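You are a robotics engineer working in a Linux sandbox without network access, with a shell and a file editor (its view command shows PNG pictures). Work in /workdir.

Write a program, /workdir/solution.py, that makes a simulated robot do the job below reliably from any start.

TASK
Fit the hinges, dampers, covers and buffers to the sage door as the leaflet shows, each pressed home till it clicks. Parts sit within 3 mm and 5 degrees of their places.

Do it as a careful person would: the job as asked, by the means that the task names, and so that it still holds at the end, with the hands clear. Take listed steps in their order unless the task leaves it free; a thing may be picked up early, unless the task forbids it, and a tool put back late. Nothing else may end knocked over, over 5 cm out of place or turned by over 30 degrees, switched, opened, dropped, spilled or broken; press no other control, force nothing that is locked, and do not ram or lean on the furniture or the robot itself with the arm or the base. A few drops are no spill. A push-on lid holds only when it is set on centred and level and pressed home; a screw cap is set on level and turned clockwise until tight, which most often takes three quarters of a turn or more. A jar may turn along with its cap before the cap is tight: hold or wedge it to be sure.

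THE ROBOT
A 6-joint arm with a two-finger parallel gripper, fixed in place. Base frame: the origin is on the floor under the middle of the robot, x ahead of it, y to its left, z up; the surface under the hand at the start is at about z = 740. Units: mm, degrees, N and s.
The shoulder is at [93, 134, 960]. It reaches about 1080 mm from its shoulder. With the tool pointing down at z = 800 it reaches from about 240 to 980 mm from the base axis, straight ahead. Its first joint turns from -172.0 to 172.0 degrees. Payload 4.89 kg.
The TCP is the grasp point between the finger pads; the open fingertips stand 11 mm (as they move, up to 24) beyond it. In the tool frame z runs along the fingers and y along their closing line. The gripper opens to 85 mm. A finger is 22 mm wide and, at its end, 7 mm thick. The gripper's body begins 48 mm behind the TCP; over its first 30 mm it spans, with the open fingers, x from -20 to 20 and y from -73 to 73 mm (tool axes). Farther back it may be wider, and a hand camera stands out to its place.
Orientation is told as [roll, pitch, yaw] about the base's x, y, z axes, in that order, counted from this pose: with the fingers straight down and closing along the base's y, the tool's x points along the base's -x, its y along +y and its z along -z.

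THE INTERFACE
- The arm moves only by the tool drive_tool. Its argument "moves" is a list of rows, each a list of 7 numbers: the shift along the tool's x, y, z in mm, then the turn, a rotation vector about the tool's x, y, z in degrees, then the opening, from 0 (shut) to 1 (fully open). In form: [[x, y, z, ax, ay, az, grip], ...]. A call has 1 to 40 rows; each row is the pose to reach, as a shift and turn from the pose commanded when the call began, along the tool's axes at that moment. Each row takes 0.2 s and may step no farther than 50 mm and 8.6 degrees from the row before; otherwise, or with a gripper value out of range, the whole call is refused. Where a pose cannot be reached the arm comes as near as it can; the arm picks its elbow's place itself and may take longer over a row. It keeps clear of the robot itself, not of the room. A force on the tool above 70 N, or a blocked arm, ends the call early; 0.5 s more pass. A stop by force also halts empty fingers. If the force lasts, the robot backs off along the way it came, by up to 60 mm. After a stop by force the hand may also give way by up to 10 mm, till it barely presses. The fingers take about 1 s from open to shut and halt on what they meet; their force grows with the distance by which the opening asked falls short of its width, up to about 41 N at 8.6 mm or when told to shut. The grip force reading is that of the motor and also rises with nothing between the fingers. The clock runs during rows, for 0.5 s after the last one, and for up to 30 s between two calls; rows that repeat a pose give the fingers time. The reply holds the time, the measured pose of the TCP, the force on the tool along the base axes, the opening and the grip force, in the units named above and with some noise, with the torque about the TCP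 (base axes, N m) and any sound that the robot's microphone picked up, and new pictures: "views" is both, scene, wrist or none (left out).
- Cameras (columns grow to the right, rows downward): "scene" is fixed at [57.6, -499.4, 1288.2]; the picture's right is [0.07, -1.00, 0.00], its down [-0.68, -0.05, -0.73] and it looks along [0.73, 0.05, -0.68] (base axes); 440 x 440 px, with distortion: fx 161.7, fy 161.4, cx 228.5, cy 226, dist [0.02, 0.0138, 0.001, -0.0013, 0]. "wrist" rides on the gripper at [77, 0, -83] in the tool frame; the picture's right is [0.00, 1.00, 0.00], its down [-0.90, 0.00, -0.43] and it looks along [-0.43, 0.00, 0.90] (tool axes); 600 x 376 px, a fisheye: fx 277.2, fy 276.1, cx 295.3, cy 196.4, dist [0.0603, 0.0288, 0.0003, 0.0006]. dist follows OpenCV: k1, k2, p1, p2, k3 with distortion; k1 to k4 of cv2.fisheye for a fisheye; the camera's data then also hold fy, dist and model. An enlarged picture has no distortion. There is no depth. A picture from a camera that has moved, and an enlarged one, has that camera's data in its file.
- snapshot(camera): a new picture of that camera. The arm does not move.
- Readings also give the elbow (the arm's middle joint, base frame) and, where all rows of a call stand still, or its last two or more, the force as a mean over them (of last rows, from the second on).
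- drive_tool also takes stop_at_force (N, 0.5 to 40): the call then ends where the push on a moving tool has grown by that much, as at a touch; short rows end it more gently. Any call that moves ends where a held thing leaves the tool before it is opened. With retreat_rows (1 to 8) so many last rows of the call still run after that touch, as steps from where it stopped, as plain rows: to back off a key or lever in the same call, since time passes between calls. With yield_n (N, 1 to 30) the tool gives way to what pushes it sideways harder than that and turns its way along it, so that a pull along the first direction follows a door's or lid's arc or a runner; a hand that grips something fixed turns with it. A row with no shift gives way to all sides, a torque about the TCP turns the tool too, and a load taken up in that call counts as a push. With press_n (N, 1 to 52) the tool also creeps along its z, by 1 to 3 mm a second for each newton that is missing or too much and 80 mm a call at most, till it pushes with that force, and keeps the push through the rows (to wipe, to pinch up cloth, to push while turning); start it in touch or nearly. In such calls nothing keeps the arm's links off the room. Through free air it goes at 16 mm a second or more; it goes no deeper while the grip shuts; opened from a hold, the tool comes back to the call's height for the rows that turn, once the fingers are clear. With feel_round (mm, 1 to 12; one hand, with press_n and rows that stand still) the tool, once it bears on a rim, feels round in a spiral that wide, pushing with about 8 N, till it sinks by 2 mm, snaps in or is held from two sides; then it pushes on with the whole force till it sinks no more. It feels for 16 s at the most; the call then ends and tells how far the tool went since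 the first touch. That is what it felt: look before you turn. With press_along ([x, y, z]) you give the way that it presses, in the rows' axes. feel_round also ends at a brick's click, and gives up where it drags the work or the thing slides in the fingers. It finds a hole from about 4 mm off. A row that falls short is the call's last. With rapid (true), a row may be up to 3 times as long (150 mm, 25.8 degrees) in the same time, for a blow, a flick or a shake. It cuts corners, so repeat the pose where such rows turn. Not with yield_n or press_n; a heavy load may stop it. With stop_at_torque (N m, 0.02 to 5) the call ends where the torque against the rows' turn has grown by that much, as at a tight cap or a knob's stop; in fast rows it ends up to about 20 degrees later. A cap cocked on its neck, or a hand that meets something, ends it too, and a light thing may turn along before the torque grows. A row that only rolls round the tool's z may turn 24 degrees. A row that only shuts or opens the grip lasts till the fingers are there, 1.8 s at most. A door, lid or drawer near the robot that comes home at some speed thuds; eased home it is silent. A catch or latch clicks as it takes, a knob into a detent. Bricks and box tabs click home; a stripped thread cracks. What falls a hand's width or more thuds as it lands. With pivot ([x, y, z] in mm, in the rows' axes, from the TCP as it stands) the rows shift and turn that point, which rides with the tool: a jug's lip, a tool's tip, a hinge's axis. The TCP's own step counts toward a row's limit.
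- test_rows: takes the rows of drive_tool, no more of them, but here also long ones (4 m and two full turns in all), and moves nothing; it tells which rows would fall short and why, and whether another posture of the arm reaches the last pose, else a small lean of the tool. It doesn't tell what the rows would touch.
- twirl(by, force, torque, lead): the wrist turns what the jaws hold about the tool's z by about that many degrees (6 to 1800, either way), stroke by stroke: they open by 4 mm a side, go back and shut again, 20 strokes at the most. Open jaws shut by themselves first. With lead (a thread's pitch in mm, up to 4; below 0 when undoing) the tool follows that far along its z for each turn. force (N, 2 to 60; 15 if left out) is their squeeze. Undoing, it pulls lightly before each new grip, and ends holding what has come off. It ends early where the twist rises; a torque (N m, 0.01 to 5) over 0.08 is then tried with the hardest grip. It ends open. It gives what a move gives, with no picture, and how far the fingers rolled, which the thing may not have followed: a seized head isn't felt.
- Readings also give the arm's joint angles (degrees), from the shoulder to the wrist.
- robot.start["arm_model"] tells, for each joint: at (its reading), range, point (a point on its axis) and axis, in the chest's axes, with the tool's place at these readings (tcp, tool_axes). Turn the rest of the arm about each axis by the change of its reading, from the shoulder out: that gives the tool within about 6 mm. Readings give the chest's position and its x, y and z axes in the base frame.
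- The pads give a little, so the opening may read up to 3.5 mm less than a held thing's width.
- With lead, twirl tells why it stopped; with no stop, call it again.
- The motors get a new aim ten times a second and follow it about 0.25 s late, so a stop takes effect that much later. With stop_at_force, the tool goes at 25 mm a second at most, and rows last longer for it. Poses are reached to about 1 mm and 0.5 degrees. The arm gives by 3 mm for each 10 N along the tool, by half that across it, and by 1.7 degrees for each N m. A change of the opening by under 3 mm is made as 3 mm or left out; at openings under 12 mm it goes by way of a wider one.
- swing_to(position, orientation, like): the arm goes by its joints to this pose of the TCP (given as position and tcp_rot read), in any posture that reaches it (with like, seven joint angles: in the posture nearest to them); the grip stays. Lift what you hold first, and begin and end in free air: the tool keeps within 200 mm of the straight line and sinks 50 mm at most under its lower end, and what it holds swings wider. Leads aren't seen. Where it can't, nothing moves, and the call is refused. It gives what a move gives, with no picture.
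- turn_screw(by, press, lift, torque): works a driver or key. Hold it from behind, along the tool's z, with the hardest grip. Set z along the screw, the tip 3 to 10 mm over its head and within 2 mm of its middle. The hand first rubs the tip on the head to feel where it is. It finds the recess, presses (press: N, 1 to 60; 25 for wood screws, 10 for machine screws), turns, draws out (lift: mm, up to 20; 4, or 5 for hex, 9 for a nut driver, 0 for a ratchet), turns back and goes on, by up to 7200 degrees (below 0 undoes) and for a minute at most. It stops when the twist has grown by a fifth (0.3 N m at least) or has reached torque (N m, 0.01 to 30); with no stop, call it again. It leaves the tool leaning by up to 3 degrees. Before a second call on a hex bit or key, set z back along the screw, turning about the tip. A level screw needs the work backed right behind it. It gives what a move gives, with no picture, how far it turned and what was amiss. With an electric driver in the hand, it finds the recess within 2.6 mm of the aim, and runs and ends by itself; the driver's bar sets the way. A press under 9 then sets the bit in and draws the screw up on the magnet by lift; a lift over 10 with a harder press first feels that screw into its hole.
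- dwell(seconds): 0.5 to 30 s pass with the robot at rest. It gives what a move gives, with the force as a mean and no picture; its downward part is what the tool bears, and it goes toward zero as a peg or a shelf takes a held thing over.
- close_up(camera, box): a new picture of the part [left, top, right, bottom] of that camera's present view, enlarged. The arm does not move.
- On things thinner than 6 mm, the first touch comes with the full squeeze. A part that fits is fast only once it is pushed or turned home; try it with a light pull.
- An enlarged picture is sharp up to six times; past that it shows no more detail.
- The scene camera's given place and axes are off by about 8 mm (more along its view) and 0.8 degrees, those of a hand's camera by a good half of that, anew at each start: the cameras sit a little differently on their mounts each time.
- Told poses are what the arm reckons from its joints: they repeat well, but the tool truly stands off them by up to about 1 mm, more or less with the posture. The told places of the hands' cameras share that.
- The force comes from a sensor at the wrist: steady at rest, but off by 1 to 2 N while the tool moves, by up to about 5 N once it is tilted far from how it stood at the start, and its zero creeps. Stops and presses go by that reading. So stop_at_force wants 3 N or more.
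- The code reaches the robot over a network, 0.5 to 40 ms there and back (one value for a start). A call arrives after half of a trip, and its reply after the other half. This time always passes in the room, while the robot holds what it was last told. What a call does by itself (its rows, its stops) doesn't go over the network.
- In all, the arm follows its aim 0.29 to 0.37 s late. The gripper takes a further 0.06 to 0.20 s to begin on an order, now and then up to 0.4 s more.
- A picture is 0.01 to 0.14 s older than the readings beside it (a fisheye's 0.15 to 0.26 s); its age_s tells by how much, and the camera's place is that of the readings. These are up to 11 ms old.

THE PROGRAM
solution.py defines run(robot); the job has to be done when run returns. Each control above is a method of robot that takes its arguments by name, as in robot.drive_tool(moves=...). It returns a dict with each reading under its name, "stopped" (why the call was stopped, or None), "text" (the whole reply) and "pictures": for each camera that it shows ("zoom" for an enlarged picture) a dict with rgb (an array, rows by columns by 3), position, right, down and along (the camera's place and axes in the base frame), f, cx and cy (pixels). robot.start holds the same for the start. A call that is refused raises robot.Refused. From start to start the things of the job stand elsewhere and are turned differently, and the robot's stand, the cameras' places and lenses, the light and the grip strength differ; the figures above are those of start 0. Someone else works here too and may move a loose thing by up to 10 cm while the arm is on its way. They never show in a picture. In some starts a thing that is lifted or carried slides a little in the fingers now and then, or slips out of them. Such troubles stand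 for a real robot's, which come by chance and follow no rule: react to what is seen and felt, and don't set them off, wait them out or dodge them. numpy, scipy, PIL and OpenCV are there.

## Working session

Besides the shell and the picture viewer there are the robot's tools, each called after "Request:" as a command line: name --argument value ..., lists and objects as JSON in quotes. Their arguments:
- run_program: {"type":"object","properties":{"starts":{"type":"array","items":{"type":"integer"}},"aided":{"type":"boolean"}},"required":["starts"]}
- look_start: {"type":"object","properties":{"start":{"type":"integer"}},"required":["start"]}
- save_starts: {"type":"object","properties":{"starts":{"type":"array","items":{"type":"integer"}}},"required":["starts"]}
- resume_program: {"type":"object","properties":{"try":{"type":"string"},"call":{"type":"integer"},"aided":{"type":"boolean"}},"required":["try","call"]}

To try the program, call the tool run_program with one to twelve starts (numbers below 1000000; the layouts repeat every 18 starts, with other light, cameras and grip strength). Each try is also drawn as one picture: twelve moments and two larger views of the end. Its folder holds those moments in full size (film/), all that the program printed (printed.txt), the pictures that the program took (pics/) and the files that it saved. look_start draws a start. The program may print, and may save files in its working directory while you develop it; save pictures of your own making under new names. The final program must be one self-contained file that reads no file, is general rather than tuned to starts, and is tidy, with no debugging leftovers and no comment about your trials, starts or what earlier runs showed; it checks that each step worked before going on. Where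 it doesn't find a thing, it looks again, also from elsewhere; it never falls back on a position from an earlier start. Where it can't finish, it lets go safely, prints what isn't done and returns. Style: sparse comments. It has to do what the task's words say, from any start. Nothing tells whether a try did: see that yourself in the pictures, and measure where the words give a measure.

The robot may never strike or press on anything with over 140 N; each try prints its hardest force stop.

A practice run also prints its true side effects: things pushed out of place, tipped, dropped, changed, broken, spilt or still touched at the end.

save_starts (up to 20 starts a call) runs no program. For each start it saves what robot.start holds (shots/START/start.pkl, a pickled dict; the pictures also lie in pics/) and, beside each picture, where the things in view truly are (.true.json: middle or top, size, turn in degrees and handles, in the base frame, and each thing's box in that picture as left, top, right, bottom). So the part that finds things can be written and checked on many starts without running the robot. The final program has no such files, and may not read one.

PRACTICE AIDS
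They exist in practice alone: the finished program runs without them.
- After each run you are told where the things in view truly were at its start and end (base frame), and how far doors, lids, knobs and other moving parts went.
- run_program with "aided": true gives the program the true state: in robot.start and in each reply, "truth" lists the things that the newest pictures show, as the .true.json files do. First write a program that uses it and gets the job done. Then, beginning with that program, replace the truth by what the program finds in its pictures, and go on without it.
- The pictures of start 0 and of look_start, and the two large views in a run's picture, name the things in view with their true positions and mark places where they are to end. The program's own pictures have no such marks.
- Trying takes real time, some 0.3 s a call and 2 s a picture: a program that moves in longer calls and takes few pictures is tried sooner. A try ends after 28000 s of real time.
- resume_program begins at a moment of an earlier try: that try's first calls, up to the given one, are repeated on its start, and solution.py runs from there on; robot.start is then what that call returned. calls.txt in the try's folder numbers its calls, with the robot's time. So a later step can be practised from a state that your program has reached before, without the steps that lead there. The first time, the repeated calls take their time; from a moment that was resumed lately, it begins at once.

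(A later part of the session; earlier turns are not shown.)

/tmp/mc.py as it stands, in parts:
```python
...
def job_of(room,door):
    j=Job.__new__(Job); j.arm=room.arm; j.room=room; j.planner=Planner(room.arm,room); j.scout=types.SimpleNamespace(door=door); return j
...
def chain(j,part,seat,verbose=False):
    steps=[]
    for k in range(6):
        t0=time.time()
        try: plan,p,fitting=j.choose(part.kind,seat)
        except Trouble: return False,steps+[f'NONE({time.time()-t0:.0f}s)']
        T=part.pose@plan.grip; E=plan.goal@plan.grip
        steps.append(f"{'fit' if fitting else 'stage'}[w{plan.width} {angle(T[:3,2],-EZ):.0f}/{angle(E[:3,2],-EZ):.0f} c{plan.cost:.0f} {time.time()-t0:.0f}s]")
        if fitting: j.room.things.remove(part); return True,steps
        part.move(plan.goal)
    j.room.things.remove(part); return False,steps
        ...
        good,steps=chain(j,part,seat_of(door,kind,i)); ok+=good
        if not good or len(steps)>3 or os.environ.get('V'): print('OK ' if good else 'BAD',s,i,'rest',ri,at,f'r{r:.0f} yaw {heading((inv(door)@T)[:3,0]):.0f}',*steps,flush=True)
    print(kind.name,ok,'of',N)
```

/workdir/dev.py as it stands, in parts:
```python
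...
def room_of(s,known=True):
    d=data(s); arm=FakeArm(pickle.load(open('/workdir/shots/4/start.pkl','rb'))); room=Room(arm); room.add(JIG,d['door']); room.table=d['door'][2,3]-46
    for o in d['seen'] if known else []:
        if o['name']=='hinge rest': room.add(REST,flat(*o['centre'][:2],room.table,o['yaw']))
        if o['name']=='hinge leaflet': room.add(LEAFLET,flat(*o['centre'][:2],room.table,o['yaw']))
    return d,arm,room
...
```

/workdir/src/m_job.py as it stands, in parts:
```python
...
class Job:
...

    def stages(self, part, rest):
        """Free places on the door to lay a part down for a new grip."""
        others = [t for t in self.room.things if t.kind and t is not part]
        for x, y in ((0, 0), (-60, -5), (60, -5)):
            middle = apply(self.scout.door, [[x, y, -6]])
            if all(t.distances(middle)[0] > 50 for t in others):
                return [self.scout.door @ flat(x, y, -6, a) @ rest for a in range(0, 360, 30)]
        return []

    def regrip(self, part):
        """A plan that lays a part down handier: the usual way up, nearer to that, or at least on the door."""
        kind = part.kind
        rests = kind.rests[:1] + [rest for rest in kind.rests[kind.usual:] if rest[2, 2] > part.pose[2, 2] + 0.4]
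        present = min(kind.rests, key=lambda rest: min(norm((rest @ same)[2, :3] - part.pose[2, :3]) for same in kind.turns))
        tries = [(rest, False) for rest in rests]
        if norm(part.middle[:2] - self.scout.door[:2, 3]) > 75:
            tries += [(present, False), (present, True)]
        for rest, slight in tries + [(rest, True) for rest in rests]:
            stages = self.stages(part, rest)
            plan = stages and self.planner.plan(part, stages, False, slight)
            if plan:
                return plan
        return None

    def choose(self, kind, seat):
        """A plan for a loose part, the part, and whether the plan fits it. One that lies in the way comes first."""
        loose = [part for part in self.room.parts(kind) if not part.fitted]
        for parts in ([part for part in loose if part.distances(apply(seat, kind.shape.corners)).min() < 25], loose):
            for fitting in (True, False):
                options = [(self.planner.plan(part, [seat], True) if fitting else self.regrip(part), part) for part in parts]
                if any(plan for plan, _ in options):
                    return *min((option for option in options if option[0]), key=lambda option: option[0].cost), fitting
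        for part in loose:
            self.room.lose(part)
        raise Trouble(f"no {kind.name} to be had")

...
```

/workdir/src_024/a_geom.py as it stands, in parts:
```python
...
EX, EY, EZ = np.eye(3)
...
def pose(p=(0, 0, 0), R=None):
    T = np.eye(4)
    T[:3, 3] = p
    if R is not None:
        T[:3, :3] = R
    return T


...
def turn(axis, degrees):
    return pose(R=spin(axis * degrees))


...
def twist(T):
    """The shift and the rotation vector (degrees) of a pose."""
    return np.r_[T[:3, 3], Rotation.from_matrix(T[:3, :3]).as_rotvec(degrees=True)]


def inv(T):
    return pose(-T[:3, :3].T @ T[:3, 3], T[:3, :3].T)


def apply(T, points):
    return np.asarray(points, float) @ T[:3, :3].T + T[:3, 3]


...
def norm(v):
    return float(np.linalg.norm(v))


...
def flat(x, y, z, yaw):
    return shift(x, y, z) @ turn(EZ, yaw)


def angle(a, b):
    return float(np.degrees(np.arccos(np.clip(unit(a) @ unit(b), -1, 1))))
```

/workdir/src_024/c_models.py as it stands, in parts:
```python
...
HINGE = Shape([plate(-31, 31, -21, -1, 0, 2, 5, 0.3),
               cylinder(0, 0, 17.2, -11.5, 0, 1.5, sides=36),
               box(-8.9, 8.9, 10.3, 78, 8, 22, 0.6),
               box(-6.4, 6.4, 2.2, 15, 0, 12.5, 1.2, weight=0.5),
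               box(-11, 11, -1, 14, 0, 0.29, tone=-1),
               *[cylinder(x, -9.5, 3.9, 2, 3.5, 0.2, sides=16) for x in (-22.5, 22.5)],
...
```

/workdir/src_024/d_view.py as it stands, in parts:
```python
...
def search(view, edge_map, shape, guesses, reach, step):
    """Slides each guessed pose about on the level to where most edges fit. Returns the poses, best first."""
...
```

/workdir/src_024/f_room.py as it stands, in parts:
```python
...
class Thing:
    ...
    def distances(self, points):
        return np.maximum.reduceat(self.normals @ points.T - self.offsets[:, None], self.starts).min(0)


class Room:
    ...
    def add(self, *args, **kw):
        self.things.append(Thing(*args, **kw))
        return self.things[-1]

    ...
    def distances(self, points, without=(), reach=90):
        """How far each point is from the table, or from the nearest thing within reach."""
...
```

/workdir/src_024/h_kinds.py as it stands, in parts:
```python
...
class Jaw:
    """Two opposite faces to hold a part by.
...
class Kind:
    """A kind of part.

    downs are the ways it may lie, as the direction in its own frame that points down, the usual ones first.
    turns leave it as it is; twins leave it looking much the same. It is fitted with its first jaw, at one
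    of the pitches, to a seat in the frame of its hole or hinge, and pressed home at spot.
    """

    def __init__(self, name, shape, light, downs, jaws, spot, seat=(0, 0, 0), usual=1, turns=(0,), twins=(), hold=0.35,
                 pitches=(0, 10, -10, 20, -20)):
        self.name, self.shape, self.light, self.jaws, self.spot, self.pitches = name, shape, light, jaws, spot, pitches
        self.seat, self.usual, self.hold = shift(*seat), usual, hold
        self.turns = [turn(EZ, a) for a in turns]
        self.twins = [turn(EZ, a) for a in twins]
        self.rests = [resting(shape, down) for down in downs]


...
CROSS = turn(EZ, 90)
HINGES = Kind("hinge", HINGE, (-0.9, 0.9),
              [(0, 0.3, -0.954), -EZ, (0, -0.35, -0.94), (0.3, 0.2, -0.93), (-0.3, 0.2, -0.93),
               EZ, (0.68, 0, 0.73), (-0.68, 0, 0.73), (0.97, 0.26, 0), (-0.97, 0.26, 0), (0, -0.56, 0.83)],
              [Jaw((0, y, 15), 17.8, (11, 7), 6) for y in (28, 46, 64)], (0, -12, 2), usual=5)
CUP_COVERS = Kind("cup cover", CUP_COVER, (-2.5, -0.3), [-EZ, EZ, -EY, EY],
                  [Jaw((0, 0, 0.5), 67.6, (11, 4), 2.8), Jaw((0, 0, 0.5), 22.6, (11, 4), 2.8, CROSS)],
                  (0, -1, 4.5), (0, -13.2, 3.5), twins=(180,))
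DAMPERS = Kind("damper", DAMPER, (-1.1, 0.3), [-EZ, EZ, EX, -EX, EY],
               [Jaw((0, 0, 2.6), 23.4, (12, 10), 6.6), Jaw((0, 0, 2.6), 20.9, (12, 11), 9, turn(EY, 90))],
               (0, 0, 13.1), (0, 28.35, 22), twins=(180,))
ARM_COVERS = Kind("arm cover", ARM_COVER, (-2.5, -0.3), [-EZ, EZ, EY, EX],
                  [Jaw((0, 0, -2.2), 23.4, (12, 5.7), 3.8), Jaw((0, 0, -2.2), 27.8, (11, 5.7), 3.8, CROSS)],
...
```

```bash
cd /workdir && python - <<'E'
def sub(f,a,b):
    s=open(f).read(); assert s.count(a)==1,(f,a,s.count(a)); open(f,'w').write(s.replace(a,b))
sub('src/h_kinds.py','''    downs are the ways it may lie, as the direction in its own frame that points down, the usual ones first.
''','''    downs are the ways it may lie, as the direction in its own frame that points down, the handiest first.
''')
sub('src/h_kinds.py','''               EZ, (0.68, 0, 0.73), (-0.68, 0, 0.73), (0.97, 0.26, 0), (-0.97, 0.26, 0), (0, -0.56, 0.83)],''',
'''               (0, -0.56, 0.83), EZ, (0.68, 0, 0.73), (-0.68, 0, 0.73), (0.97, 0.26, 0), (-0.97, 0.26, 0)],''')
sub('src/h_kinds.py','[-EZ, EZ, -EY, EY]','[-EZ, -EY, EY, EZ]')
sub('src/h_kinds.py','[-EZ, EZ, EX, -EX, EY]','[-EZ, EY, EX, -EX, EZ]')
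sub('src/h_kinds.py','[-EZ, EZ, EY, EX]','[-EZ, EX, EY, EZ]')
sub('src/h_kinds.py','''Jaw((0, 0, 2.6), 20.9, (12, 11), 9, turn(EY, 90))],''','''Jaw((0, -4, 7.5), 37.8, (3, 3), 5, CROSS),
                Jaw((0, 0, 2.6), 20.9, (12, 11), 9, turn(EY, 90))],''')
s=open('src/m_job.py').read()
a=s.index('    def stages'); b=s.index('    def choose(')
s=s[:a]+'''    def stages(self, part, rest):
        """Free places on the door to lay a part down for a new grip, other than as it lies now."""
        others = [t for t in self.room.things if t.kind and t is not part]
        for x, y in ((0, 0), (-60, -5), (60, -5)):
            middle = apply(self.scout.door, [[x, y, -6]])
            if all(t.distances(middle)[0] > 50 for t in others):
                places = [self.scout.door @ flat(x, y, -6, a) @ rest for a in range(0, 360, 30)]
                return [T for T in places if min(norm(twist(inv(part.pose @ same) @ T)) for same in part.kind.turns) > 70]
        return []

    def regrip(self, part):
        """A plan that lays a part down handier: the usual way up, nearer to that, or at least elsewhere."""
        kind = part.kind
        now = np.argmin([min(norm((rest @ same)[2, :3] - part.pose[2, :3]) for same in kind.turns) for rest in kind.rests])
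        for slight, rest in product((False, True), kind.rests[:1] + kind.rests[kind.usual:now + 1]):
            stages = self.stages(part, rest)
            plan = stages and self.planner.plan(part, stages, False, slight)
            if plan:
                return plan
        return None

'''+s[b:]
open('src/m_job.py','w').write(s)
E
sed -i 's/len(steps)>3/len(steps)>4/; s/for k in range(6)/for k in range(8)/' /tmp/mc.py
export OMP_NUM_THREADS=1; python /tmp/mc.py hard; (timeout 500 python /tmp/mc.py 1 60 > /tmp/mc1.txt &  timeout 500 python /tmp/mc.py 2 60 > /tmp/mc2.txt; wait); cat /tmp/mc1.txt /tmp/mc2.txt
```

```text
024_start8 (True, ['stage[w22.6 30/30 c97 0s]', 'fit[w67.6 0/0 c29 0s]'])
024_start12 (True, ['stage[w67.6 40/40 c91 0s]', 'fit[w67.6 0/0 c27 0s]'])
024_start5 (True, ['stage[w23.4 0/0 c25 1s]', 'stage[w37.8 60/30 c127 1s]', 'stage[w20.9 50/40 c117 1s]', 'stage[w23.4 50/40 c67 1s]', 'fit[w23.4 0/0 c34 0s]'])
BAD 15 1 rest 2 [-413. -242.  -35.] r599 yaw 23 stage[w67.6 0/0 c27 1s] stage[w67.6 0/0 c27 1s] stage[w67.6 0/0 c27 1s] stage[w67.6 0/0 c27 1s] stage[w67.6 0/0 c27 1s] stage[w67.6 0/0 c27 1s] stage[w67.6 0/0 c27 1s] stage[w67.6 0/0 c27 1s]
BAD 4 1 rest 3 [96. 93.  4.] r720 yaw -74 stage[w67.6 0/0 c31 1s] stage[w67.6 0/0 c24 1s] stage[w67.6 0/0 c24 1s] stage[w67.6 0/0 c24 1s] stage[w67.6 0/0 c24 1s] stage[w67.6 0/0 c24 0s] stage[w67.6 0/0 c24 1s] stage[w67.6 0/0 c24 0s]
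BAD 10 1 rest 1 [-448.  153.  -35.] r852 yaw 102 stage[w67.6 0/0 c27 0s] stage[w67.6 0/0 c27 0s] stage[w67.6 0/0 c27 0s] stage[w67.6 0/0 c27 0s] stage[w67.6 0/0 c27 0s] stage[w67.6 0/0 c27 0s] stage[w67.6 0/0 c27 0s] stage[w67.6 0/0 c27 0s]
BAD 14 1 rest 2 [-292.  156.  -35.] r919 yaw -75 stage[w67.6 10/10 c97 0s] stage[w67.6 0/0 c27 0s] stage[w67.6 0/0 c27 0s] stage[w67.6 0/0 c27 0s] stage[w67.6 0/0 c27 1s] stage[w67.6 0/0 c27 0s] stage[w67.6 0/0 c27 1s] stage[w67.6 0/0 c27 0s]
BAD 1 0 rest 1 [-425. -192.  -35.] r649 yaw -74 stage[w67.6 0/0 c27 0s] stage[w67.6 0/0 c27 0s] stage[w67.6 0/0 c27 0s] stage[w67.6 0/0 c27 0s] stage[w67.6 0/0 c27 0s] stage[w67.6 0/0 c27 0s] stage[w67.6 0/0 c27 0s] stage[w67.6 0/0 c27 0s]
BAD 7 1 rest 2 [104. -70.  11.] r555 yaw 89 stage[w67.6 0/0 c27 0s] stage[w67.6 0/0 c27 0s] stage[w67.6 0/0 c27 0s] stage[w67.6 0/0 c27 0s] stage[w67.6 0/0 c27 0s] stage[w67.6 0/0 c27 0s] stage[w67.6 0/0 c27 1s] stage[w67.6 0/0 c27 0s]
BAD 14 1 rest 1 [135.  74.  11.] r749 yaw -130 stage[w67.6 0/0 c27 1s] stage[w67.6 0/0 c27 0s] stage[w67.6 0/0 c27 0s] stage[w67.6 0/0 c27 0s] stage[w67.6 0/0 c27 0s] stage[w67.6 0/0 c27 0s] stage[w67.6 0/0 c27 0s] stage[w67.6 0/0 c27 0s]
BAD 12 1 rest 2 [ 111. -211.  -35.] r518 yaw 30 stage[w67.6 0/0 c27 0s] stage[w67.6 0/0 c27 0s] stage[w67.6 0/0 c27 0s] stage[w67.6 0/0 c27 0s] stage[w67.6 0/0 c27 0s] stage[w67.6 0/0 c27 0s] stage[w67.6 0/0 c27 0s] stage[w67.6 0/0 c27 0s]
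BAD 6 0 rest 3 [-235.  162.  -42.] r855 yaw 111 stage[w67.6 0/0 c49 0s] stage[w67.6 0/0 c24 0s] stage[w67.6 0/0 c24 0s] stage[w67.6 0/0 c24 0s] stage[w67.6 0/0 c24 1s] stage[w67.6 0/0 c24 0s] stage[w67.6 0/0 c24 1s] stage[w67.6 0/0 c24 0s]
BAD 12 0 rest 2 [-403.  -60.  -35.] r804 yaw 161 stage[w67.6 0/0 c27 0s] stage[w67.6 0/0 c27 0s] stage[w67.6 0/0 c27 0s] stage[w67.6 0/0 c27 0s] stage[w67.6 0/0 c27 0s] stage[w67.6 0/0 c27 0s] stage[w67.6 0/0 c27 1s] stage[w67.6 0/0 c27 0s]
BAD 16 0 rest 3 [-121. -200.  -42.] r547 yaw -43 stage[w67.6 0/0 c24 1s] stage[w67.6 0/0 c24 0s] stage[w67.6 0/0 c24 1s] stage[w67.6 0/0 c24 0s] stage[w67.6 0/0 c24 1s] stage[w67.6 0/0 c24 0s] stage[w67.6 0/0 c24 1s] stage[w67.6 0/0 c24 0s]
BAD 16 1 rest 3 [404. -34. -42.] r689 yaw 3 stage[w67.6 0/0 c24 1s] stage[w67.6 0/0 c24 0s] stage[w67.6 0/0 c24 1s] stage[w67.6 0/0 c24 0s] stage[w67.6 0/0 c24 0s] stage[w67.6 0/0 c24 0s] stage[w67.6 0/0 c24 1s] stage[w67.6 0/0 c24 0s]
BAD 7 0 rest 1 [257. -55. -35.] r591 yaw -6 stage[w67.6 0/0 c46 1s] stage[w67.6 0/0 c27 0s] stage[w67.6 0/0 c27 0s] stage[w67.6 0/0 c27 0s] stage[w67.6 0/0 c27 1s] stage[w67.6 0/0 c27 0s] stage[w67.6 0/0 c27 0s] stage[w67.6 0/0 c27 0s]
BAD 9 1 rest 2 [ 389. -196.  -35.] r559 yaw -7 stage[w67.6 0/0 c27 0s] stage[w67.6 0/0 c27 0s] stage[w67.6 0/0 c27 0s] stage[w67.6 0/0 c27 0s] stage[w67.6 0/0 c27 0s] stage[w67.6 0/0 c27 0s] stage[w67.6 0/0 c27 0s] stage[w67.6 0/0 c27 0s]
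BAD 17 1 rest 2 [-437.  156.  -35.] r895 yaw 83 stage[w67.6 0/0 c27 0s] stage[w67.6 0/0 c27 1s] stage[w67.6 0/0 c27 1s] stage[w67.6 0/0 c27 1s] stage[w67.6 0/0 c27 1s] stage[w67.6 0/0 c27 1s] stage[w67.6 0/0 c27 1s] stage[w67.6 0/0 c27 1s]
BAD 17 1 rest 3 [-316.  207.  -42.] r890 yaw 50 stage[w67.6 0/0 c44 1s] stage[w67.6 0/0 c24 1s] stage[w67.6 0/0 c24 1s] stage[w67.6 0/0 c24 1s] stage[w67.6 0/0 c24 0s] stage[w67.6 0/0 c24 0s] stage[w67.6 0/0 c24 1s] stage[w67.6 0/0 c24 1s]
BAD 8 0 rest 2 [-424.   88.  -35.] r978 yaw 51 stage[w67.6 20/20 c47 0s] stage[w67.6 0/0 c27 0s] stage[w67.6 0/0 c27 1s] stage[w67.6 0/0 c27 0s] stage[w67.6 0/0 c27 1s] stage[w67.6 0/0 c27 0s] stage[w67.6 0/0 c27 0s] stage[w67.6 0/0 c27 0s]
BAD 2 1 rest 3 [-338. -114.  -42.] r711 yaw -59 stage[w22.6 0/0 c64 0s] stage[w67.6 0/0 c24 1s] stage[w67.6 0/0 c24 1s] stage[w67.6 0/0 c24 1s] stage[w67.6 0/0 c24 1s] stage[w67.6 0/0 c24 1s] stage[w67.6 0/0 c24 1s] stage[w67.6 0/0 c24 1s]
BAD 4 1 rest 2 [279.  13. -35.] r651 yaw -166 stage[w67.6 0/0 c27 1s] stage[w67.6 0/0 c27 0s] stage[w67.6 0/0 c27 1s] stage[w67.6 0/0 c27 0s] stage[w67.6 0/0 c27 1s] stage[w67.6 0/0 c27 0s] stage[w67.6 0/0 c27 1s] stage[w67.6 0/0 c27 0s]
BAD 8 0 rest 1 [114. 201. -35.] r944 yaw 178 stage[w67.6 10/10 c35 0s] stage[w67.6 0/0 c27 0s] stage[w67.6 0/0 c27 0s] stage[w67.6 0/0 c27 0s] stage[w67.6 0/0 c27 0s] stage[w67.6 0/0 c27 0s] stage[w67.6 0/0 c27 0s] stage[w67.6 0/0 c27 0s]
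BAD 14 0 rest 2 [290. -55. -35.] r648 yaw 29 stage[w67.6 0/0 c27 1s] stage[w67.6 0/0 c27 0s] stage[w67.6 0/0 c27 1s] stage[w67.6 0/0 c27 0s] stage[w67.6 0/0 c27 1s] stage[w67.6 0/0 c27 0s] stage[w67.6 0/0 c27 1s] stage[w67.6 0/0 c27 0s]
BAD 6 1 rest 2 [ 399. -190.  -35.] r527 yaw 41 stage[w67.6 0/0 c27 1s] stage[w67.6 0/0 c27 0s] stage[w67.6 0/0 c27 1s] stage[w67.6 0/0 c27 0s] stage[w67.6 0/0 c27 1s] stage[w67.6 0/0 c27 0s] stage[w67.6 0/0 c27 1s] stage[w67.6 0/0 c27 0s]
BAD 7 0 rest 1 [-63. -20.   5.] r626 yaw 82 stage[w67.6 0/0 c27 0s] stage[w67.6 0/0 c27 0s] stage[w67.6 0/0 c27 1s] stage[w67.6 0/0 c27 0s] stage[w67.6 0/0 c27 1s] stage[w67.6 0/0 c27 0s] stage[w67.6 0/0 c27 1s] stage[w67.6 0/0 c27 0s]
BAD 6 1 rest 3 [343. -10. -42.] r661 yaw -146 stage[w67.6 0/0 c24 1s] stage[w67.6 0/0 c24 1s] stage[w67.6 0/0 c24 1s] stage[w67.6 0/0 c24 1s] stage[w67.6 0/0 c24 1s] stage[w67.6 0/0 c24 1s] stage[w67.6 0/0 c24 1s] stage[w67.6 0/0 c24 1s]
BAD 10 1 rest 2 [-286.  164.  -35.] r810 yaw 23 stage[w67.6 0/0 c27 0s] stage[w67.6 0/0 c27 1s] stage[w67.6 0/0 c27 0s] stage[w67.6 0/0 c27 1s] stage[w67.6 0/0 c27 0s] stage[w67.6 0/0 c27 0s] stage[w67.6 0/0 c27 0s] stage[w67.6 0/0 c27 0s]
BAD 5 0 rest 2 [413. 185. -35.] r962 yaw -1 stage[w67.6 20/20 c41 0s] stage[w67.6 0/0 c27 0s] stage[w67.6 0/0 c27 0s] stage[w67.6 0/0 c27 0s] stage[w67.6 0/0 c27 0s] stage[w67.6 0/0 c27 0s] stage[w67.6 0/0 c27 0s] stage[w67.6 0/0 c27 0s]
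BAD 11 1 rest 3 [-300.  -64.  -42.] r742 yaw 13 stage[w67.6 0/0 c39 1s] stage[w67.6 0/0 c24 1s] stage[w67.6 0/0 c24 1s] stage[w67.6 0/0 c24 0s] stage[w67.6 0/0 c24 0s] stage[w67.6 0/0 c24 0s] stage[w67.6 0/0 c24 0s] stage[w67.6 0/0 c24 0s]
BAD 4 1 rest 2 [  21. -208.  -35.] r436 yaw 83 stage[w67.6 0/0 c27 0s] stage[w67.6 0/0 c27 0s] stage[w67.6 0/0 c27 0s] stage[w67.6 0/0 c27 0s] stage[w67.6 0/0 c27 0s] stage[w67.6 0/0 c27 0s] stage[w67.6 0/0 c27 0s] stage[w67.6 0/0 c27 0s]
BAD 0 1 rest 1 [-162. -162.  -35.] r595 yaw 17 stage[w67.6 0/0 c27 0s] stage[w67.6 0/0 c27 0s] stage[w67.6 0/0 c27 0s] stage[w67.6 0/0 c27 0s] stage[w67.6 0/0 c27 0s] stage[w67.6 0/0 c27 0s] stage[w67.6 0/0 c27 0s] stage[w67.6 0/0 c27 0s]
BAD 5 0 rest 2 [-393.   91.  -23.] r953 yaw 122 NONE(0s)
BAD 6 0 rest 1 [336. -28. -35.] r641 yaw 59 stage[w67.6 0/0 c27 0s] stage[w67.6 0/0 c27 0s] stage[w67.6 0/0 c27 0s] stage[w67.6 0/0 c27 0s] stage[w67.6 0/0 c27 0s] stage[w67.6 0/0 c27 0s] stage[w67.6 0/0 c27 1s] stage[w67.6 0/0 c27 0s]
BAD 2 1 rest 3 [-335. -215.  -42.] r633 yaw 115 stage[w67.6 0/0 c24 0s] stage[w67.6 0/0 c24 0s] stage[w67.6 0/0 c24 1s] stage[w67.6 0/0 c24 1s] stage[w67.6 0/0 c24 1s] stage[w67.6 0/0 c24 0s] stage[w67.6 0/0 c24 0s] stage[w67.6 0/0 c24 0s]
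BAD 16 0 rest 3 [ 156. -101.    4.] r575 yaw -14 stage[w67.6 0/0 c24 0s] stage[w67.6 0/0 c24 0s] stage[w67.6 0/0 c24 0s] stage[w67.6 0/0 c24 0s] stage[w67.6 0/0 c24 0s] stage[w67.6 0/0 c24 0s] stage[w67.6 0/0 c24 0s] stage[w67.6 0/0 c24 0s]
BAD 0 0 rest 2 [ 261. -206.  -35.] r616 yaw -17 stage[w67.6 0/0 c27 1s] stage[w67.6 0/0 c27 0s] stage[w67.6 0/0 c27 0s] stage[w67.6 0/0 c27 0s] stage[w67.6 0/0 c27 0s] stage[w67.6 0/0 c27 0s] stage[w67.6 0/0 c27 0s] stage[w67.6 0/0 c27 0s]
BAD 9 0 rest 1 [271. -24. -35.] r673 yaw 23 stage[w67.6 0/0 c27 0s] stage[w67.6 0/0 c27 0s] stage[w67.6 0/0 c27 0s] stage[w67.6 0/0 c27 0s] stage[w67.6 0/0 c27 0s] stage[w67.6 0/0 c27 0s] stage[w67.6 0/0 c27 0s] stage[w67.6 0/0 c27 0s]
BAD 17 0 rest 2 [301. -71. -35.] r630 yaw -153 stage[w67.6 0/0 c27 0s] stage[w67.6 0/0 c27 0s] stage[w67.6 0/0 c27 0s] stage[w67.6 0/0 c27 0s] stage[w67.6 0/0 c27 0s] stage[w67.6 0/0 c27 0s] stage[w67.6 0/0 c27 0s] stage[w67.6 0/0 c27 0s]
BAD 12 1 rest 1 [-372.   83.  -23.] r911 yaw 14 stage[w67.6 0/0 c34 0s] stage[w67.6 0/0 c27 0s] stage[w67.6 0/0 c27 0s] stage[w67.6 0/0 c27 0s] stage[w67.6 0/0 c27 0s] stage[w67.6 0/0 c27 0s] stage[w67.6 0/0 c27 0s] stage[w67.6 0/0 c27 0s]
BAD 14 1 rest 3 [-124.  -54.    4.] r661 yaw -75 stage[w67.6 80/10 c114 0s] stage[w67.6 0/0 c42 0s] stage[w67.6 0/0 c27 0s] stage[w67.6 0/0 c27 0s] stage[w67.6 0/0 c27 0s] stage[w67.6 0/0 c27 0s] stage[w67.6 0/0 c27 0s] stage[w67.6 0/0 c27 0s]
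BAD 10 0 rest 3 [-450.  100.  -42.] r805 yaw 37 stage[w67.6 0/0 c24 1s] stage[w67.6 0/0 c24 0s] stage[w67.6 0/0 c24 0s] stage[w67.6 0/0 c24 0s] stage[w67.6 0/0 c24 0s] stage[w67.6 0/0 c24 0s] stage[w67.6 0/0 c24 1s] stage[w67.6 0/0 c24 1s]
BAD 11 1 rest 1 [327.  80. -35.] r807 yaw 151 stage[w67.6 0/0 c42 0s] stage[w67.6 0/0 c42 0s] stage[w67.6 0/0 c27 1s] stage[w67.6 0/0 c27 0s] stage[w67.6 0/0 c27 0s] stage[w67.6 0/0 c27 0s] stage[w67.6 0/0 c27 0s] stage[w67.6 0/0 c27 0s]
BAD 9 0 rest 3 [  64. -206.  -42.] r471 yaw -129 stage[w67.6 0/0 c24 0s] stage[w67.6 0/0 c24 0s] stage[w67.6 0/0 c24 1s] stage[w67.6 0/0 c24 0s] stage[w67.6 0/0 c24 1s] stage[w67.6 0/0 c24 0s] stage[w67.6 0/0 c24 0s] stage[w67.6 0/0 c24 0s]
BAD 16 0 rest 1 [-340.  189.  -35.] r993 yaw -24 stage[w67.6 40/40 c72 0s] stage[w67.6 0/0 c42 0s] stage[w67.6 0/0 c27 0s] stage[w67.6 0/0 c27 0s] stage[w67.6 0/0 c27 0s] stage[w67.6 0/0 c27 0s] stage[w67.6 0/0 c27 0s] stage[w67.6 0/0 c27 0s]
BAD 8 0 rest 3 [357.  24. -42.] r811 yaw 59 stage[w67.6 0/0 c24 0s] stage[w67.6 0/0 c24 0s] stage[w67.6 0/0 c24 0s] stage[w67.6 0/0 c24 0s] stage[w67.6 0/0 c24 0s] stage[w67.6 0/0 c24 0s] stage[w67.6 0/0 c24 0s] stage[w67.6 0/0 c24 0s]
BAD 2 1 rest 2 [293.   0. -35.] r702 yaw 23 stage[w67.6 0/0 c27 0s] stage[w67.6 0/0 c27 0s] stage[w67.6 0/0 c27 1s] stage[w67.6 0/0 c27 0s] stage[w67.6 0/0 c27 0s] stage[w67.6 0/0 c27 0s] stage[w67.6 0/0 c27 0s] stage[w67.6 0/0 c27 0s]
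BAD 10 1 rest 3 [-135. -170.  -42.] r457 yaw -129 stage[w22.6 0/0 c51 0s] stage[w67.6 0/0 c24 1s] stage[w67.6 0/0 c24 1s] stage[w67.6 0/0 c24 1s] stage[w67.6 0/0 c24 0s] stage[w67.6 0/0 c24 0s] stage[w67.6 0/0 c24 0s] stage[w67.6 0/0 c24 0s]
BAD 13 1 rest 3 [  80. -190.  -42.] r441 yaw -8 stage[w67.6 0/0 c24 0s] stage[w67.6 0/0 c24 0s] stage[w67.6 0/0 c24 1s] stage[w67.6 0/0 c24 0s] stage[w67.6 0/0 c24 0s] stage[w67.6 0/0 c24 1s] stage[w67.6 0/0 c24 1s] stage[w67.6 0/0 c24 1s]
BAD 7 0 rest 1 [-278.  156.  -35.] r868 yaw -67 stage[w67.6 0/0 c27 0s] stage[w67.6 0/0 c27 0s] stage[w67.6 0/0 c27 0s] stage[w67.6 0/0 c27 0s] stage[w67.6 0/0 c27 0s] stage[w67.6 0/0 c27 0s] stage[w67.6 0/0 c27 0s] stage[w67.6 0/0 c27 0s]
BAD 5 0 rest 2 [-373.   77.  -23.] r931 yaw -152 stage[w67.6 10/10 c90 0s] stage[w67.6 0/0 c27 0s] stage[w67.6 0/0 c27 1s] stage[w67.6 0/0 c27 0s] stage[w67.6 0/0 c27 1s] stage[w67.6 0/0 c27 0s] stage[w67.6 0/0 c27 1s] stage[w67.6 0/0 c27 0s]
BAD 11 1 rest 1 [  11. -239.  -35.] r462 yaw 104 stage[w67.6 0/0 c27 1s] stage[w67.6 0/0 c27 1s] stage[w67.6 0/0 c27 1s] stage[w67.6 0/0 c27 0s] stage[w67.6 0/0 c27 1s] stage[w67.6 0/0 c27 0s] stage[w67.6 0/0 c27 1s] stage[w67.6 0/0 c27 0s]
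BAD 3 1 rest 3 [260.  12. -42.] r639 yaw 170 stage[w22.6 0/0 c49 1s] stage[w67.6 0/0 c24 0s] stage[w67.6 0/0 c24 0s] stage[w67.6 0/0 c24 0s] stage[w67.6 0/0 c24 0s] stage[w67.6 0/0 c24 0s] stage[w67.6 0/0 c24 0s] stage[w67.6 0/0 c24 0s]
cup cover 10 of 60
OK  11 1 rest 4 [-323.   65.  -23.] r865 yaw -58 stage[w23.4 0/0 c48 1s] stage[w23.4 40/50 c92 0s] stage[w23.4 0/0 c16 0s] stage[w23.4 50/40 c67 1s] fit[w23.4 0/0 c34 0s]
OK  11 0 rest 4 [-157.  217.  -35.] r944 yaw -34 stage[w37.8 10/10 c40 1s] stage[w23.4 50/40 c68 1s] stage[w23.4 0/0 c16 0s] stage[w23.4 50/40 c67 1s] fit[w23.4 0/0 c34 0s]
damper 60 of 60
```

```bash
cd /workdir && python - <<'E'
def sub(f,a,b):
    s=open(f).read(); assert s.count(a)==1,(f,a,s.count(a)); open(f,'w').write(s.replace(a,b))
sub('src/m_job.py','for slight, rest in product((False, True), kind.rests[:1] + kind.rests[kind.usual:now + 1]):','for rest, slight in product(kind.rests[:1] + kind.rests[kind.usual:now + 1], (False, True)):')
E
sed -i 's/,\*steps,flush=True/,len(steps),*steps[:4],flush=True/' /tmp/mc.py
export OMP_NUM_THREADS=1; python /tmp/mc.py hard; (timeout 550 python /tmp/mc.py 1 60 > /tmp/mc1.txt &  (timeout 250 python /tmp/mc.py 3 60 > /tmp/mc2.txt; timeout 290 python /tmp/mc.py 0 50 > /tmp/mc0.txt) ; wait); for f in 1 2 0; do tail -14 /tmp/mc$f.txt | cut -c1-170; done
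```

```text
024_start8 (True, ['stage[w22.6 30/30 c97 0s]', 'fit[w67.6 0/0 c29 0s]'])
024_start12 (True, ['stage[w67.6 40/40 c91 0s]', 'fit[w67.6 0/0 c27 0s]'])
024_start5 (True, ['stage[w23.4 0/0 c25 2s]', 'stage[w37.8 60/30 c127 1s]', 'stage[w20.9 50/40 c117 1s]', 'stage[w23.4 50/40 c67 1s]', 'fit[w23.4 0/0 c34 0s]'])
BAD 5 0 rest 2 [-393.   91.  -23.] r953 yaw 122 1 NONE(0s)
cup cover 59 of 60
BAD 12 1 rest 2 [-98. 168. -32.] r905 yaw 172 1 NONE(3s)
BAD 8 0 rest 1 [114. 201. -35.] r944 yaw -92 1 NONE(0s)
BAD 14 0 rest 2 [ 85. 149. -23.] r823 yaw 142 1 NONE(1s)
arm cover 57 of 60
BAD 12 1 rest 5 [371. 110. -22.] r895 yaw 59 8 stage[w17.8 4/4 c18 0s] stage[w17.8 4/4 c18 0s] stage[w17.8 4/4 c18 0s] stage[w17.8 4/4 c18 0s]
BAD 12 1 rest 10 [ 261. -206.  -25.] r560 yaw 13 1 NONE(0s)
BAD 8 0 rest 5 [277. -20. -22.] r746 yaw 41 8 stage[w17.8 4/4 c18 0s] stage[w17.8 4/4 c18 0s] stage[w17.8 4/4 c18 0s] stage[w17.8 4/4 c18 0s]
BAD 9 0 rest 5 [271. -24. -22.] r673 yaw 23 8 stage[w17.8 4/4 c18 0s] stage[w17.8 4/4 c18 0s] stage[w17.8 4/4 c18 0s] stage[w17.8 4/4 c18 0s]
BAD 17 0 rest 8 [301. -71. -28.] r630 yaw 27 1 NONE(0s)
BAD 12 1 rest 6 [-372.   83.  -16.] r911 yaw 14 8 stage[w17.8 0/34 c29 0s] stage[w17.8 4/4 c18 0s] stage[w17.8 4/4 c18 0s] stage[w17.8 4/4 c18 0s]
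BAD 14 1 rest 9 [-124.  -54.   21.] r661 yaw -150 1 NONE(0s)
BAD 10 0 rest 10 [434. 147. -25.] r938 yaw -42 1 NONE(0s)
BAD 7 0 rest 10 [427. -13. -25.] r693 yaw 76 1 NONE(0s)
BAD 9 1 rest 5 [327.  80. -22.] r788 yaw -164 8 stage[w17.8 4/4 c18 0s] stage[w17.8 4/4 c18 0s] stage[w17.8 4/4 c18 0s] stage[w17.8 4/4 c18 0s]
BAD 8 0 rest 9 [  64. -206.  -25.] r537 yaw 111 1 NONE(0s)
BAD 16 0 rest 7 [-340.  189.  -28.] r993 yaw 156 1 NONE(0s)
BAD 8 0 rest 9 [357.  24. -25.] r811 yaw -16 1 NONE(0s)
hinge 4 of 50
```

```bash
cd /workdir && python - <<'E'
def sub(f,a,b):
    s=open(f).read(); assert s.count(a)==1,(f,a,s.count(a)); open(f,'w').write(s.replace(a,b))
sub('src/h_kinds.py','(0, -0.56, 0.83), EZ,','(0, -0.77, -0.64), (0, -0.56, 0.83), EZ,')
E
cat > /tmp/mch.py <<'E'
__name__='x'
exec(open('/tmp/mc.py').read())
for s in (0,4,8):
  for ri in (6,7):
    for yaw in (0,100,220):
        d,arm,room=room_of(s); door=d['door']; j=job_of(room,door)
        part=room.add(HINGE,door@flat(0,0,-6,yaw)@HINGES.rests[ri],HINGES)
        plan=j.regrip(part)
        print(s,ri,yaw,plan and (round(plan.cost),(-plan.goal[2,:3]).round(2),round(angle((part.pose@plan.grip)[:3,2],-EZ)),round(angle((plan.goal@plan.grip)[:3,2],-EZ))))
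E
export OMP_NUM_THREADS=1; python /tmp/mch.py
```

```text
0 6 0 (57, array([-0.  , -0.77, -0.64]), 26, 70)
0 6 100 (57, array([-0.  , -0.77, -0.64]), 26, 70)
0 6 220 (57, array([-0.  , -0.77, -0.64]), 26, 70)
0 7 0 (126, array([-0.  , -0.77, -0.64]), 50, 80)
0 7 100 (164, array([-0.  , -0.77, -0.64]), 60, 70)
0 7 220 (29, array([-0.  , -0.56,  0.83]), 10, 24)
4 6 0 (53, array([-0.  , -0.77, -0.64]), 36, 60)
4 6 100 (53, array([-0.  , -0.77, -0.64]), 36, 60)
4 6 220 (53, array([-0.  , -0.77, -0.64]), 36, 60)
4 7 0 (123, array([-0.  , -0.77, -0.64]), 50, 80)
4 7 100 (158, array([-0.  , -0.77, -0.64]), 60, 70)
4 7 220 (28, array([-0.  , -0.56,  0.83]), 0, 34)
8 6 0 (62, array([-0.  , -0.77, -0.64]), 26, 70)
8 6 100 (62, array([-0.  , -0.77, -0.64]), 26, 70)
8 6 220 (62, array([-0.  , -0.77, -0.64]), 26, 70)
8 7 0 (128, array([-0.  , -0.77, -0.64]), 50, 80)
8 7 100 (158, array([-0.  , -0.77, -0.64]), 60, 70)
8 7 220 (28, array([-0.  , -0.56,  0.83]), 0, 34)
```

```bash
cd /workdir && python - <<'E'
import re,glob,numpy as np
rows=[]
for f in sorted(glob.glob('runs/02[24]_start*/printed.txt')):
    kind=None; L=open(f).read().split('\n')
    for i,l in enumerate(L):
        m=re.search(r'pick ([a-z ]+) \[',l)
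        if m: kind=m.group(1)
        m=re.search(r'in hand \[(.*?)\] ([\d.]+) free \[(.*?)\] ([\d.]+)',l)
        if m:
            t=next((re.search(r'touch ([-\d.]+)',x).group(1) for x in L[i:i+6] if 'touch' in x),None)
            rows.append((kind,f[5:16],np.array(m.group(1).split(),float),float(m.group(2)),np.array(m.group(3).split(),float),float(m.group(4)),float(t) if t else np.nan))
for k in ('hinge','cup cover','damper','arm cover','buffer'):
    R=[r for r in rows if r[0]==k]
    print(k,len(R),'tight share',np.percentile([r[3] for r in R],[0,10,50]).round(2),'gain',np.percentile([r[5]-r[3] for r in R],[50,90,100]).round(2),'free z',np.percentile([r[4][2] for r in R],[0,10,50,90,100]).round(1),'touch',np.percentile([r[6] for r in R],[0,10,50,75,90,100]).round(1))
    for r in R:
        if r[5]-r[3]>0.06 or abs(r[4][2])>1.2 or r[3]<0.7 or k=='buffer': print('    ',r[1],r[2].round(1),r[3],r[4].round(1),r[5],'touch',r[6])
E
```

```text
hinge 28 tight share [0.71 0.78 0.82] gain [0.   0.01 0.02] free z [-1.2 -0.7 -0.1  0.5  4.5] touch [0.6 0.8 1.1 1.4 1.8 9.3]
     024_start5/ [ 0.6  0.4  4.4 -0.  -1.6  0.1] 0.85 [ 0.6  0.4  4.5  0.  -1.8  0.2] 0.86 touch 1.9
     024_start6/ [ 0.3 -0.1  1.9  0.   0.8  0. ] 0.95 [ 0.3 -0.1  2.   0.   0.8  0. ] 0.94 touch 1.81
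cup cover 26 tight share [0.87 0.98 1.  ] gain [0.   0.01 0.05] free z [-0.8 -0.2  0.2  0.6  2.2] touch [0.7 1.3 1.6 1.9 2.6 4.7]
     024_start5/ [ 1.2 -0.2  0.2  0.   2.5  0. ] 0.99 [-0.2  0.5  2.2 -0.1  1.   0. ] 1.0 touch 4.73
damper 30 tight share [0.62 0.86 0.98] gain [0.   0.13 0.38] free z [-0.7 -0.5 -0.   0.6  4.7] touch [0.8 0.9 1.1 1.3 1.9 7.6]
     024_start0/ [ 1.3 -0.8  0.  -0.  -0.2  0.3] 0.69 [-0.3 -0.6  2.9 -0.2 -0.6  0.2] 0.97 touch 4.05
     024_start12 [ 0.2  0.5 -0.   0.1 -0.2 -0.2] 0.9 [ 0.3  0.5 -0.1  0.  -0.3 -0.4] 0.99 touch 1.29
     024_start12 [-0.4  0.2 -0.   0.  -0.2 -0.1] 0.88 [-0.4  0.5 -0.   0.2 -0.4 -0.7] 0.99 touch 1.41
     024_start5/ [ 1.9  0.5  0.1  0.  -0.4  0.1] 0.64 [ 0.6  0.5  2.6  0.2 -0.4 -0.1] 0.93 touch 4.48
     024_start6/ [ 2.8  0.2  0.1 -0.  -0.6 -0. ] 0.62 [ 0.1 -0.1  4.7  0.  -0.7  0. ] 1.0 touch 7.56
arm cover 31 tight share [0.6  0.87 0.95] gain [0.   0.03 0.31] free z [-0.5 -0.4 -0.   0.7  2.5] touch [0.5 1.  1.3 1.5 5.1 5.8]
     024_start12 [ 1.7  0.1  0.  -0.  -0.2  0.1] 0.6 [0.3 0.5 2.5 0.  0.7 0.1] 0.9 touch 5.83
     024_start12 [ 1.7  0.2  0.  -0.  -0.3  0. ] 0.6 [0.4 0.5 2.5 0.  0.8 0.1] 0.91 touch 5.49
     024_start12 [ 1.9  0.2  0.1 -0.   0.9  0.1] 0.87 [0.6 0.5 1.9 0.1 0.8 0. ] 0.93 touch 4.19
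buffer 32 tight share [0.42 0.59 0.9 ] gain [0.   0.34 0.42] free z [-1.8 -0.9 -0.1  0.2  0.6] touch [0.  0.4 1.5 6.  6.8 6.9]
     022_start13 [ 0.3 -0.3  0.   0.  -0.   0.1] 0.47 [ 1.2 -0.3 -0.2  0.  -2.9  0.6] 0.71 touch 0.1
     022_start13 [-0.3 -0.3 -0.   0.  -0.2  0.1] 0.56 [ 0.9 -0.2 -0.7  0.  -1.9  0.4] 0.92 touch 0.75
     022_start13 [ 0.  -0.4 -0.   0.  -0.   0.1] 0.42 [ 1.  -0.4 -0.9  0.  -3.   0.7] 0.84 touch 0.0
     022_start13 [-0.6 -0.2 -0.   0.  -0.2  0. ] 0.59 [ 1.  -0.2 -1.2  0.  -2.2  0.4] 0.94 touch 0.89
     022_start4/ [-0.2 -0.1 -0.   0.  -0.2  0. ] 0.66 [ 1.1 -0.1 -0.9  0.  -2.   0.3] 0.94 touch 6.73
     022_start4/ [ 0.5 -0.2  0.   0.  -0.   0. ] 0.61 [ 1.4 -0.1 -0.5  0.  -1.5  0.2] 0.95 touch 6.58
     022_start7/ [ 0.2  0.1  0.  -0.   0.   0. ] 0.59 [ 1.   0.  -0.6 -0.  -4.  -0.1] 0.87 touch 1.2
     022_start7/ [ 0.   0.1  0.  -0.  -0.1 -0. ] 0.61 [ 1.2 -0.  -0.4 -0.  -3.  -0.3] 0.92 touch 1.38
     024_start0/ [-0.6 -0.2 -0.   0.  -0.2  0. ] 0.88 [-0.5 -0.3 -0.1  0.  -0.4  0.4] 0.66 touch 4.5
     024_start0/ [-2.4 -0.2 -0.1  0.  -0.4  0. ] 0.66 [-1.  -0.2 -1.8  0.  -1.4  0.2] 0.89 touch 3.55
     024_start1/ [-0.8 -0.1 -0.   0.  -0.2  0. ] 0.88 [-0.4 -0.1 -0.5  0.  -0.2  0. ] 0.88 touch 0.38
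     024_start1/ [-0.2 -0.  -0.   0.   0.   0. ] 1.0 [-0.3 -0.  -0.   0.   0.6  0.4] 0.95 touch 0.82
     024_start10 [ 0.6 -0.7  0.   0.   0.1  0.2] 0.68 [ 0.3 -0.6  0.4  0.  -0.2  1. ] 0.64 touch 1.68
     024_start10 [ 0.2 -0.6  0.   0.  -0.1  0.2] 0.6 [-0.1 -0.8  0.5  0.  -0.3  0.9] 0.92 touch 1.23
     024_start11 [ 0.4  0.3  0.  -0.   0.  -0.1] 0.93 [ 0.4  0.3  0.2 -0.  -0.5 -0.6] 0.89 touch 1.37
     024_start11 [ 0.5  0.3  0.  -0.  -0.  -0.1] 0.95 [ 0.6  0.3  0.1 -0.  -1.2 -0.6] 0.88 touch 6.06
     024_start12 [ 0.   0.3 -0.  -0.  -0.1 -0.1] 0.6 [ 0.1  0.3 -0.  -0.  -0.2 -0.4] 0.63 touch 1.47
     024_start12 [-0.1  0.4 -0.  -0.  -0.2 -0.1] 0.64 [ 0.1  0.4 -0.3 -0.  -0.3 -0.4] 0.68 touch 1.18
     024_start2/ [-0.8  0.2 -0.  -0.  -0.3 -0.1] 0.91 [-0.3  0.2 -0.5 -0.  -0.8 -0.4] 0.91 touch 1.42
     024_start2/ [ 0.1  0.3 -0.  -0.  -0.1 -0.1] 0.98 [ 0.4  0.3 -0.  -0.  -1.  -0.4] 0.98 touch 6.81
     024_start3/ [ 0.5 -0.2  0.   0.  -0.   0. ] 0.89 [ 0.5 -0.2  0.2  0.  -0.7 -0. ] 0.9 touch 1.49
     024_start3/ [ 0.7 -0.2  0.   0.   0.1  0. ] 0.94 [ 0.6 -0.2  0.2  0.  -0.3  0.2] 0.94 touch 6.03
     024_start4/ [-0.1 -0.1 -0.   0.  -0.1 -0. ] 0.97 [ 0.1 -0.1 -0.2 -0.  -0.5 -0.2] 0.98 touch 6.77
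     024_start4/ [ 0.5 -0.1  0.   0.   0.   0.1] 1.0 [ 0.2 -0.   0.6  0.  -0.5  0.3] 1.0 touch 6.92
     024_start5/ [ 0.2  0.4  0.  -0.  -0.1 -0.1] 0.94 [ 0.3  0.4 -0.  -0.  -0.4 -0.4] 0.93 touch 1.53
     024_start5/ [-0.6  0.4 -0.  -0.  -0.2 -0.1] 0.94 [-0.3  0.4 -0.1 -0.  -1.6 -0.6] 0.94 touch 6.92
     024_start6/ [-0.2 -0.1 -0.   0.  -0.2  0. ] 0.94 [ 0.1 -0.1 -0.2 -0.  -0.8 -0.1] 0.94 touch 6.26
     024_start6/ [-0.  -0.1 -0.1  0.  -0.1  0. ] 0.94 [-0.  -0.   0.   0.  -0.5  0.2] 0.94 touch 2.52
     024_start8/ [ 0.   0.3 -0.  -0.  -0.1 -0.1] 0.94 [ 0.2  0.2 -0.1 -0.  -0.6 -0.3] 0.93 touch 0.84
     024_start8/ [ 0.2  0.3 -0.  -0.  -0.1 -0.1] 0.93 [ 0.7  0.2 -0.5 -0.  -0.8 -0.6] 0.86 touch 0.13
     024_start9/ [ 0.2  0.   0.  -0.  -0.1 -0. ] 0.94 [ 0.2  0.   0.1 -0.  -0.5 -0. ] 0.9 touch 1.6
     024_start9/ [ 0.   0.1 -0.  -0.  -0.1 -0. ] 1.0 [ 0.4  0.1 -0.4 -0.  -0.3 -0.1] 1.0 touch 1.17
```

```bash
cd /workdir && for s in 2 11 0; do echo "## $s"; awk '/===== left buffer/,0' runs/024_start$s/printed.txt | grep -v "identify\|inspect" | cut -c1-120 | grep "====\|push\|touch\|heard\|fit BUFFER_HOLE\|pick "; done
```

```text
## 2
[ 366.2 c233 v51] ===== left buffer
[ 366.2 c233 v51] pick buffer [-296.5 -134.8  -39.8] cost 154 w 12.3 open 32 lean 10/80 [-20.25   0.    15.81]
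[ 375.1 c238 v52]   touch 0.18 lat [ 0.59 -0.48] True
[ 384.6 c243 v53]   fit BUFFER_HOLE [ 0.58 -0.4   0.    0.    0.    0.  ] 1.0
[ 389.4 c246 v53]   touch 1.42 lat [-0.84  0.29] True
[ 391.0 c247 v53]    heard  snap
[ 391.0 c247 v53]   push 16 [-0.94  0.19 -0.28] F [ 3.92  2.44 13.65] w 12.0
[ 393.8 c250 v54] ===== right buffer
[ 393.8 c250 v54] pick buffer [-361.5  -94.4  -39.8] cost 156 w 12.3 open 32 lean 10/80 [-20.25   0.    15.81]
[ 402.2 c255 v55]   touch 0.11 lat [0.35 0.54] True
[ 412.4 c260 v56]   fit BUFFER_HOLE [-2.35 -1.18  0.   -0.    0.   -0.  ] 0.83
[ 417.9 c264 v56]   touch 6.81 lat [-0.02 -0.46] True
[ 419.7 c265 v56]   push 6 [ 0.08 -0.76  5.51] F [ 2.2 -2.4  3.4] w 12.0
[ 421.5 c266 v56]   push 6 [ 0.08 -0.66  4.61] F [ 5.4 -4.   3.2] w 12.0
[ 423.3 c267 v56]   push 6 [ 0.08 -0.86  4.21] F [ 7.1 -5.8  3.7] w 12.0
[ 425.1 c268 v56]   push 6 [-0.02 -0.46  3.91] F [ 3.8 -5.5  4. ] w 12.0
[ 426.9 c269 v56]   push 6 [-0.12 -0.76  3.61] F [11.6 -5.5  6.3] w 12.0
[ 428.7 c270 v56]   push 6 [-0.02 -0.96  2.81] F [13.  -8.2  6.2] w 12.0
[ 430.5 c271 v56]   push 6 [-0.12 -0.86  2.31] F [16.8 -6.8  6.4] w 12.0
[ 432.3 c272 v56]   push 6 [-0.12 -0.56  1.81] F [12.1 -9.2  6.5] w 12.0
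[ 434.1 c273 v56]   push 6 [-0.32 -0.76  1.71] F [14.5 -9.8  6.3] w 12.0
[ 435.6 c274 v56]   push 16 [-0.12 -0.86  1.21] F [ 15.75 -10.15  13.68] w 12.0
[ 437.2 c275 v56]    heard  snap
[ 437.2 c275 v56]   push 23 [ 0.28 -0.36  0.41] F [ 17.18 -10.27  20.3 ] w 12.0
## 11
[ 360.2 c218 v50] ===== left buffer
[ 360.2 c218 v50] pick buffer [-513.1  -65.5  -39.8] cost 156 w 12.3 open 32 lean 10/80 [-20.25   0.    15.81]
[ 369.4 c223 v51]   touch 0.27 lat [0.4  0.38] True
[ 379.8 c228 v52]   fit BUFFER_HOLE [1.17 0.01 0.   0.   0.   0.  ] 1.0
[ 384.8 c231 v52]   touch 1.37 lat [-0.55 -0.29] True
[ 386.5 c232 v52]    heard  snap
[ 386.5 c232 v52]   push 16 [-0.69 -0.3  -0.23] F [ 3.85 -3.17 13.54] w 12.2
[ 390.1 c235 v53] ===== right buffer
[ 390.1 c235 v53] pick buffer [-468.5  -57.8  -39.8] cost 148 w 12.3 open 32 lean 10/80 [-20.25   0.    15.81]
[ 398.8 c240 v54]   touch 0.2 lat [0.47 0.02] True
[ 409.5 c245 v55]   fit BUFFER_HOLE [-0.96 -0.11  0.    0.   -0.    0.  ] 1.0
[ 415.1 c249 v55]   touch 6.06 lat [ 0.09 -0.19] True
[ 417.0 c250 v55]   push 6 [-0.76 -0.62  4.46] F [3.9 0.3 3.4] w 12.2
[ 418.9 c251 v55]   push 6 [-0.48 -0.34  2.86] F [ 5.8 -1.8  3.9] w 12.2
[ 420.7 c252 v55]   push 6 [-0.48 -1.33  1.56] F [ 8.2 -3.6  4.7] w 12.2
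[ 422.4 c253 v55]   push 16 [-0.76 -1.33  0.66] F [ 8.37 -3.43 12.53] w 12.2
[ 424.1 c254 v55]    heard  snap
[ 424.1 c254 v55]   push 23 [-0.2  -1.33 -0.44] F [11.22 -2.99 20.12] w 12.2
## 0
[ 451.8 c283 v56] ===== left buffer
[ 451.8 c283 v56] pick buffer [-268.2   55.2  -39.8] cost 157 w 12.3 open 32 lean 10/80 [-20.25   0.    15.81]
[ 461.6 c288 v57]   touch -0.15 lat [-0.13  0.33] True
[ 472.2 c293 v58]   fit BUFFER_HOLE [ 1.51 -0.8   0.   -0.   -0.    0.  ] 0.83
[ 477.9 c297 v58]   touch 4.5 lat [ 0.33 -0.29] True
[ 479.8 c298 v58]   push 6 [ 0.05 -0.71  0.8 ] F [-1.4 -2.5  1.5] w 12.5
[ 481.5 c299 v58]   push 16 [ 0.12 -0.78 -1.4 ] F [-1.55 -1.74 12.16] w 12.5
[ 483.1 c300 v58]    heard  snap
[ 483.1 c300 v58]   push 23 [ 0.4  -0.64 -2.7 ] F [-1.78 -1.88 20.69] w 12.5
[ 486.2 c303 v59] ===== right buffer
[ 486.2 c303 v59] pick buffer [ -86.3 -171.1  -39.8] cost 162 w 12.3 open 32 lean 10/80 [-20.25   0.    15.81]
[ 495.9 c309 v61] pick buffer [-137.1 -258.4  -39.8] cost 153 w 12.3 open 32 lean 10/80 [-20.25   0.    15.81]
[ 504.9 c314 v62]   touch -0.12 lat [-0.3  -0.23] True
[ 514.3 c319 v63]   fit BUFFER_HOLE [ 1.98  0.8  -0.   -0.    0.    0.  ] 1.0
[ 520.0 c323 v63]   touch 3.55 lat [0.15 0.39] True
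[ 521.8 c324 v63]   push 6 [-0.49 -1.38  3.45] F [2.1 1.7 6.1] w 12.1
[ 523.7 c325 v63]   push 6 [0.07 1.03 3.65] F [-0.8 -0.2  6.5] w 12.1
[ 525.5 c326 v63]   push 6 [-1.12 -1.73  2.65] F [2.7 3.4 6.3] w 12.1
[ 527.4 c327 v63]   push 6 [-0.27 -1.87  3.45] F [3.5 2.6 7.3] w 12.1
[ 529.3 c328 v63]   push 6 [-0.13 -1.87  3.55] F [-1.5  0.2  5.8] w 12.1
[ 530.5 c329 v63]   push 6 [-2.18 -1.81  2.85] F [-0.22  0.3   4.34] w 12.1
[ 532.2 c330 v63]   push 16 [-1.83 -1.45 -2.55] F [0.44 0.63 7.65] w 12.1
[ 533.8 c331 v63]    heard  snap
[ 533.8 c331 v63]   push 23 [-1.62 -1.24 -3.75] F [ 1.69 -1.32 19.62] w 12.1
```

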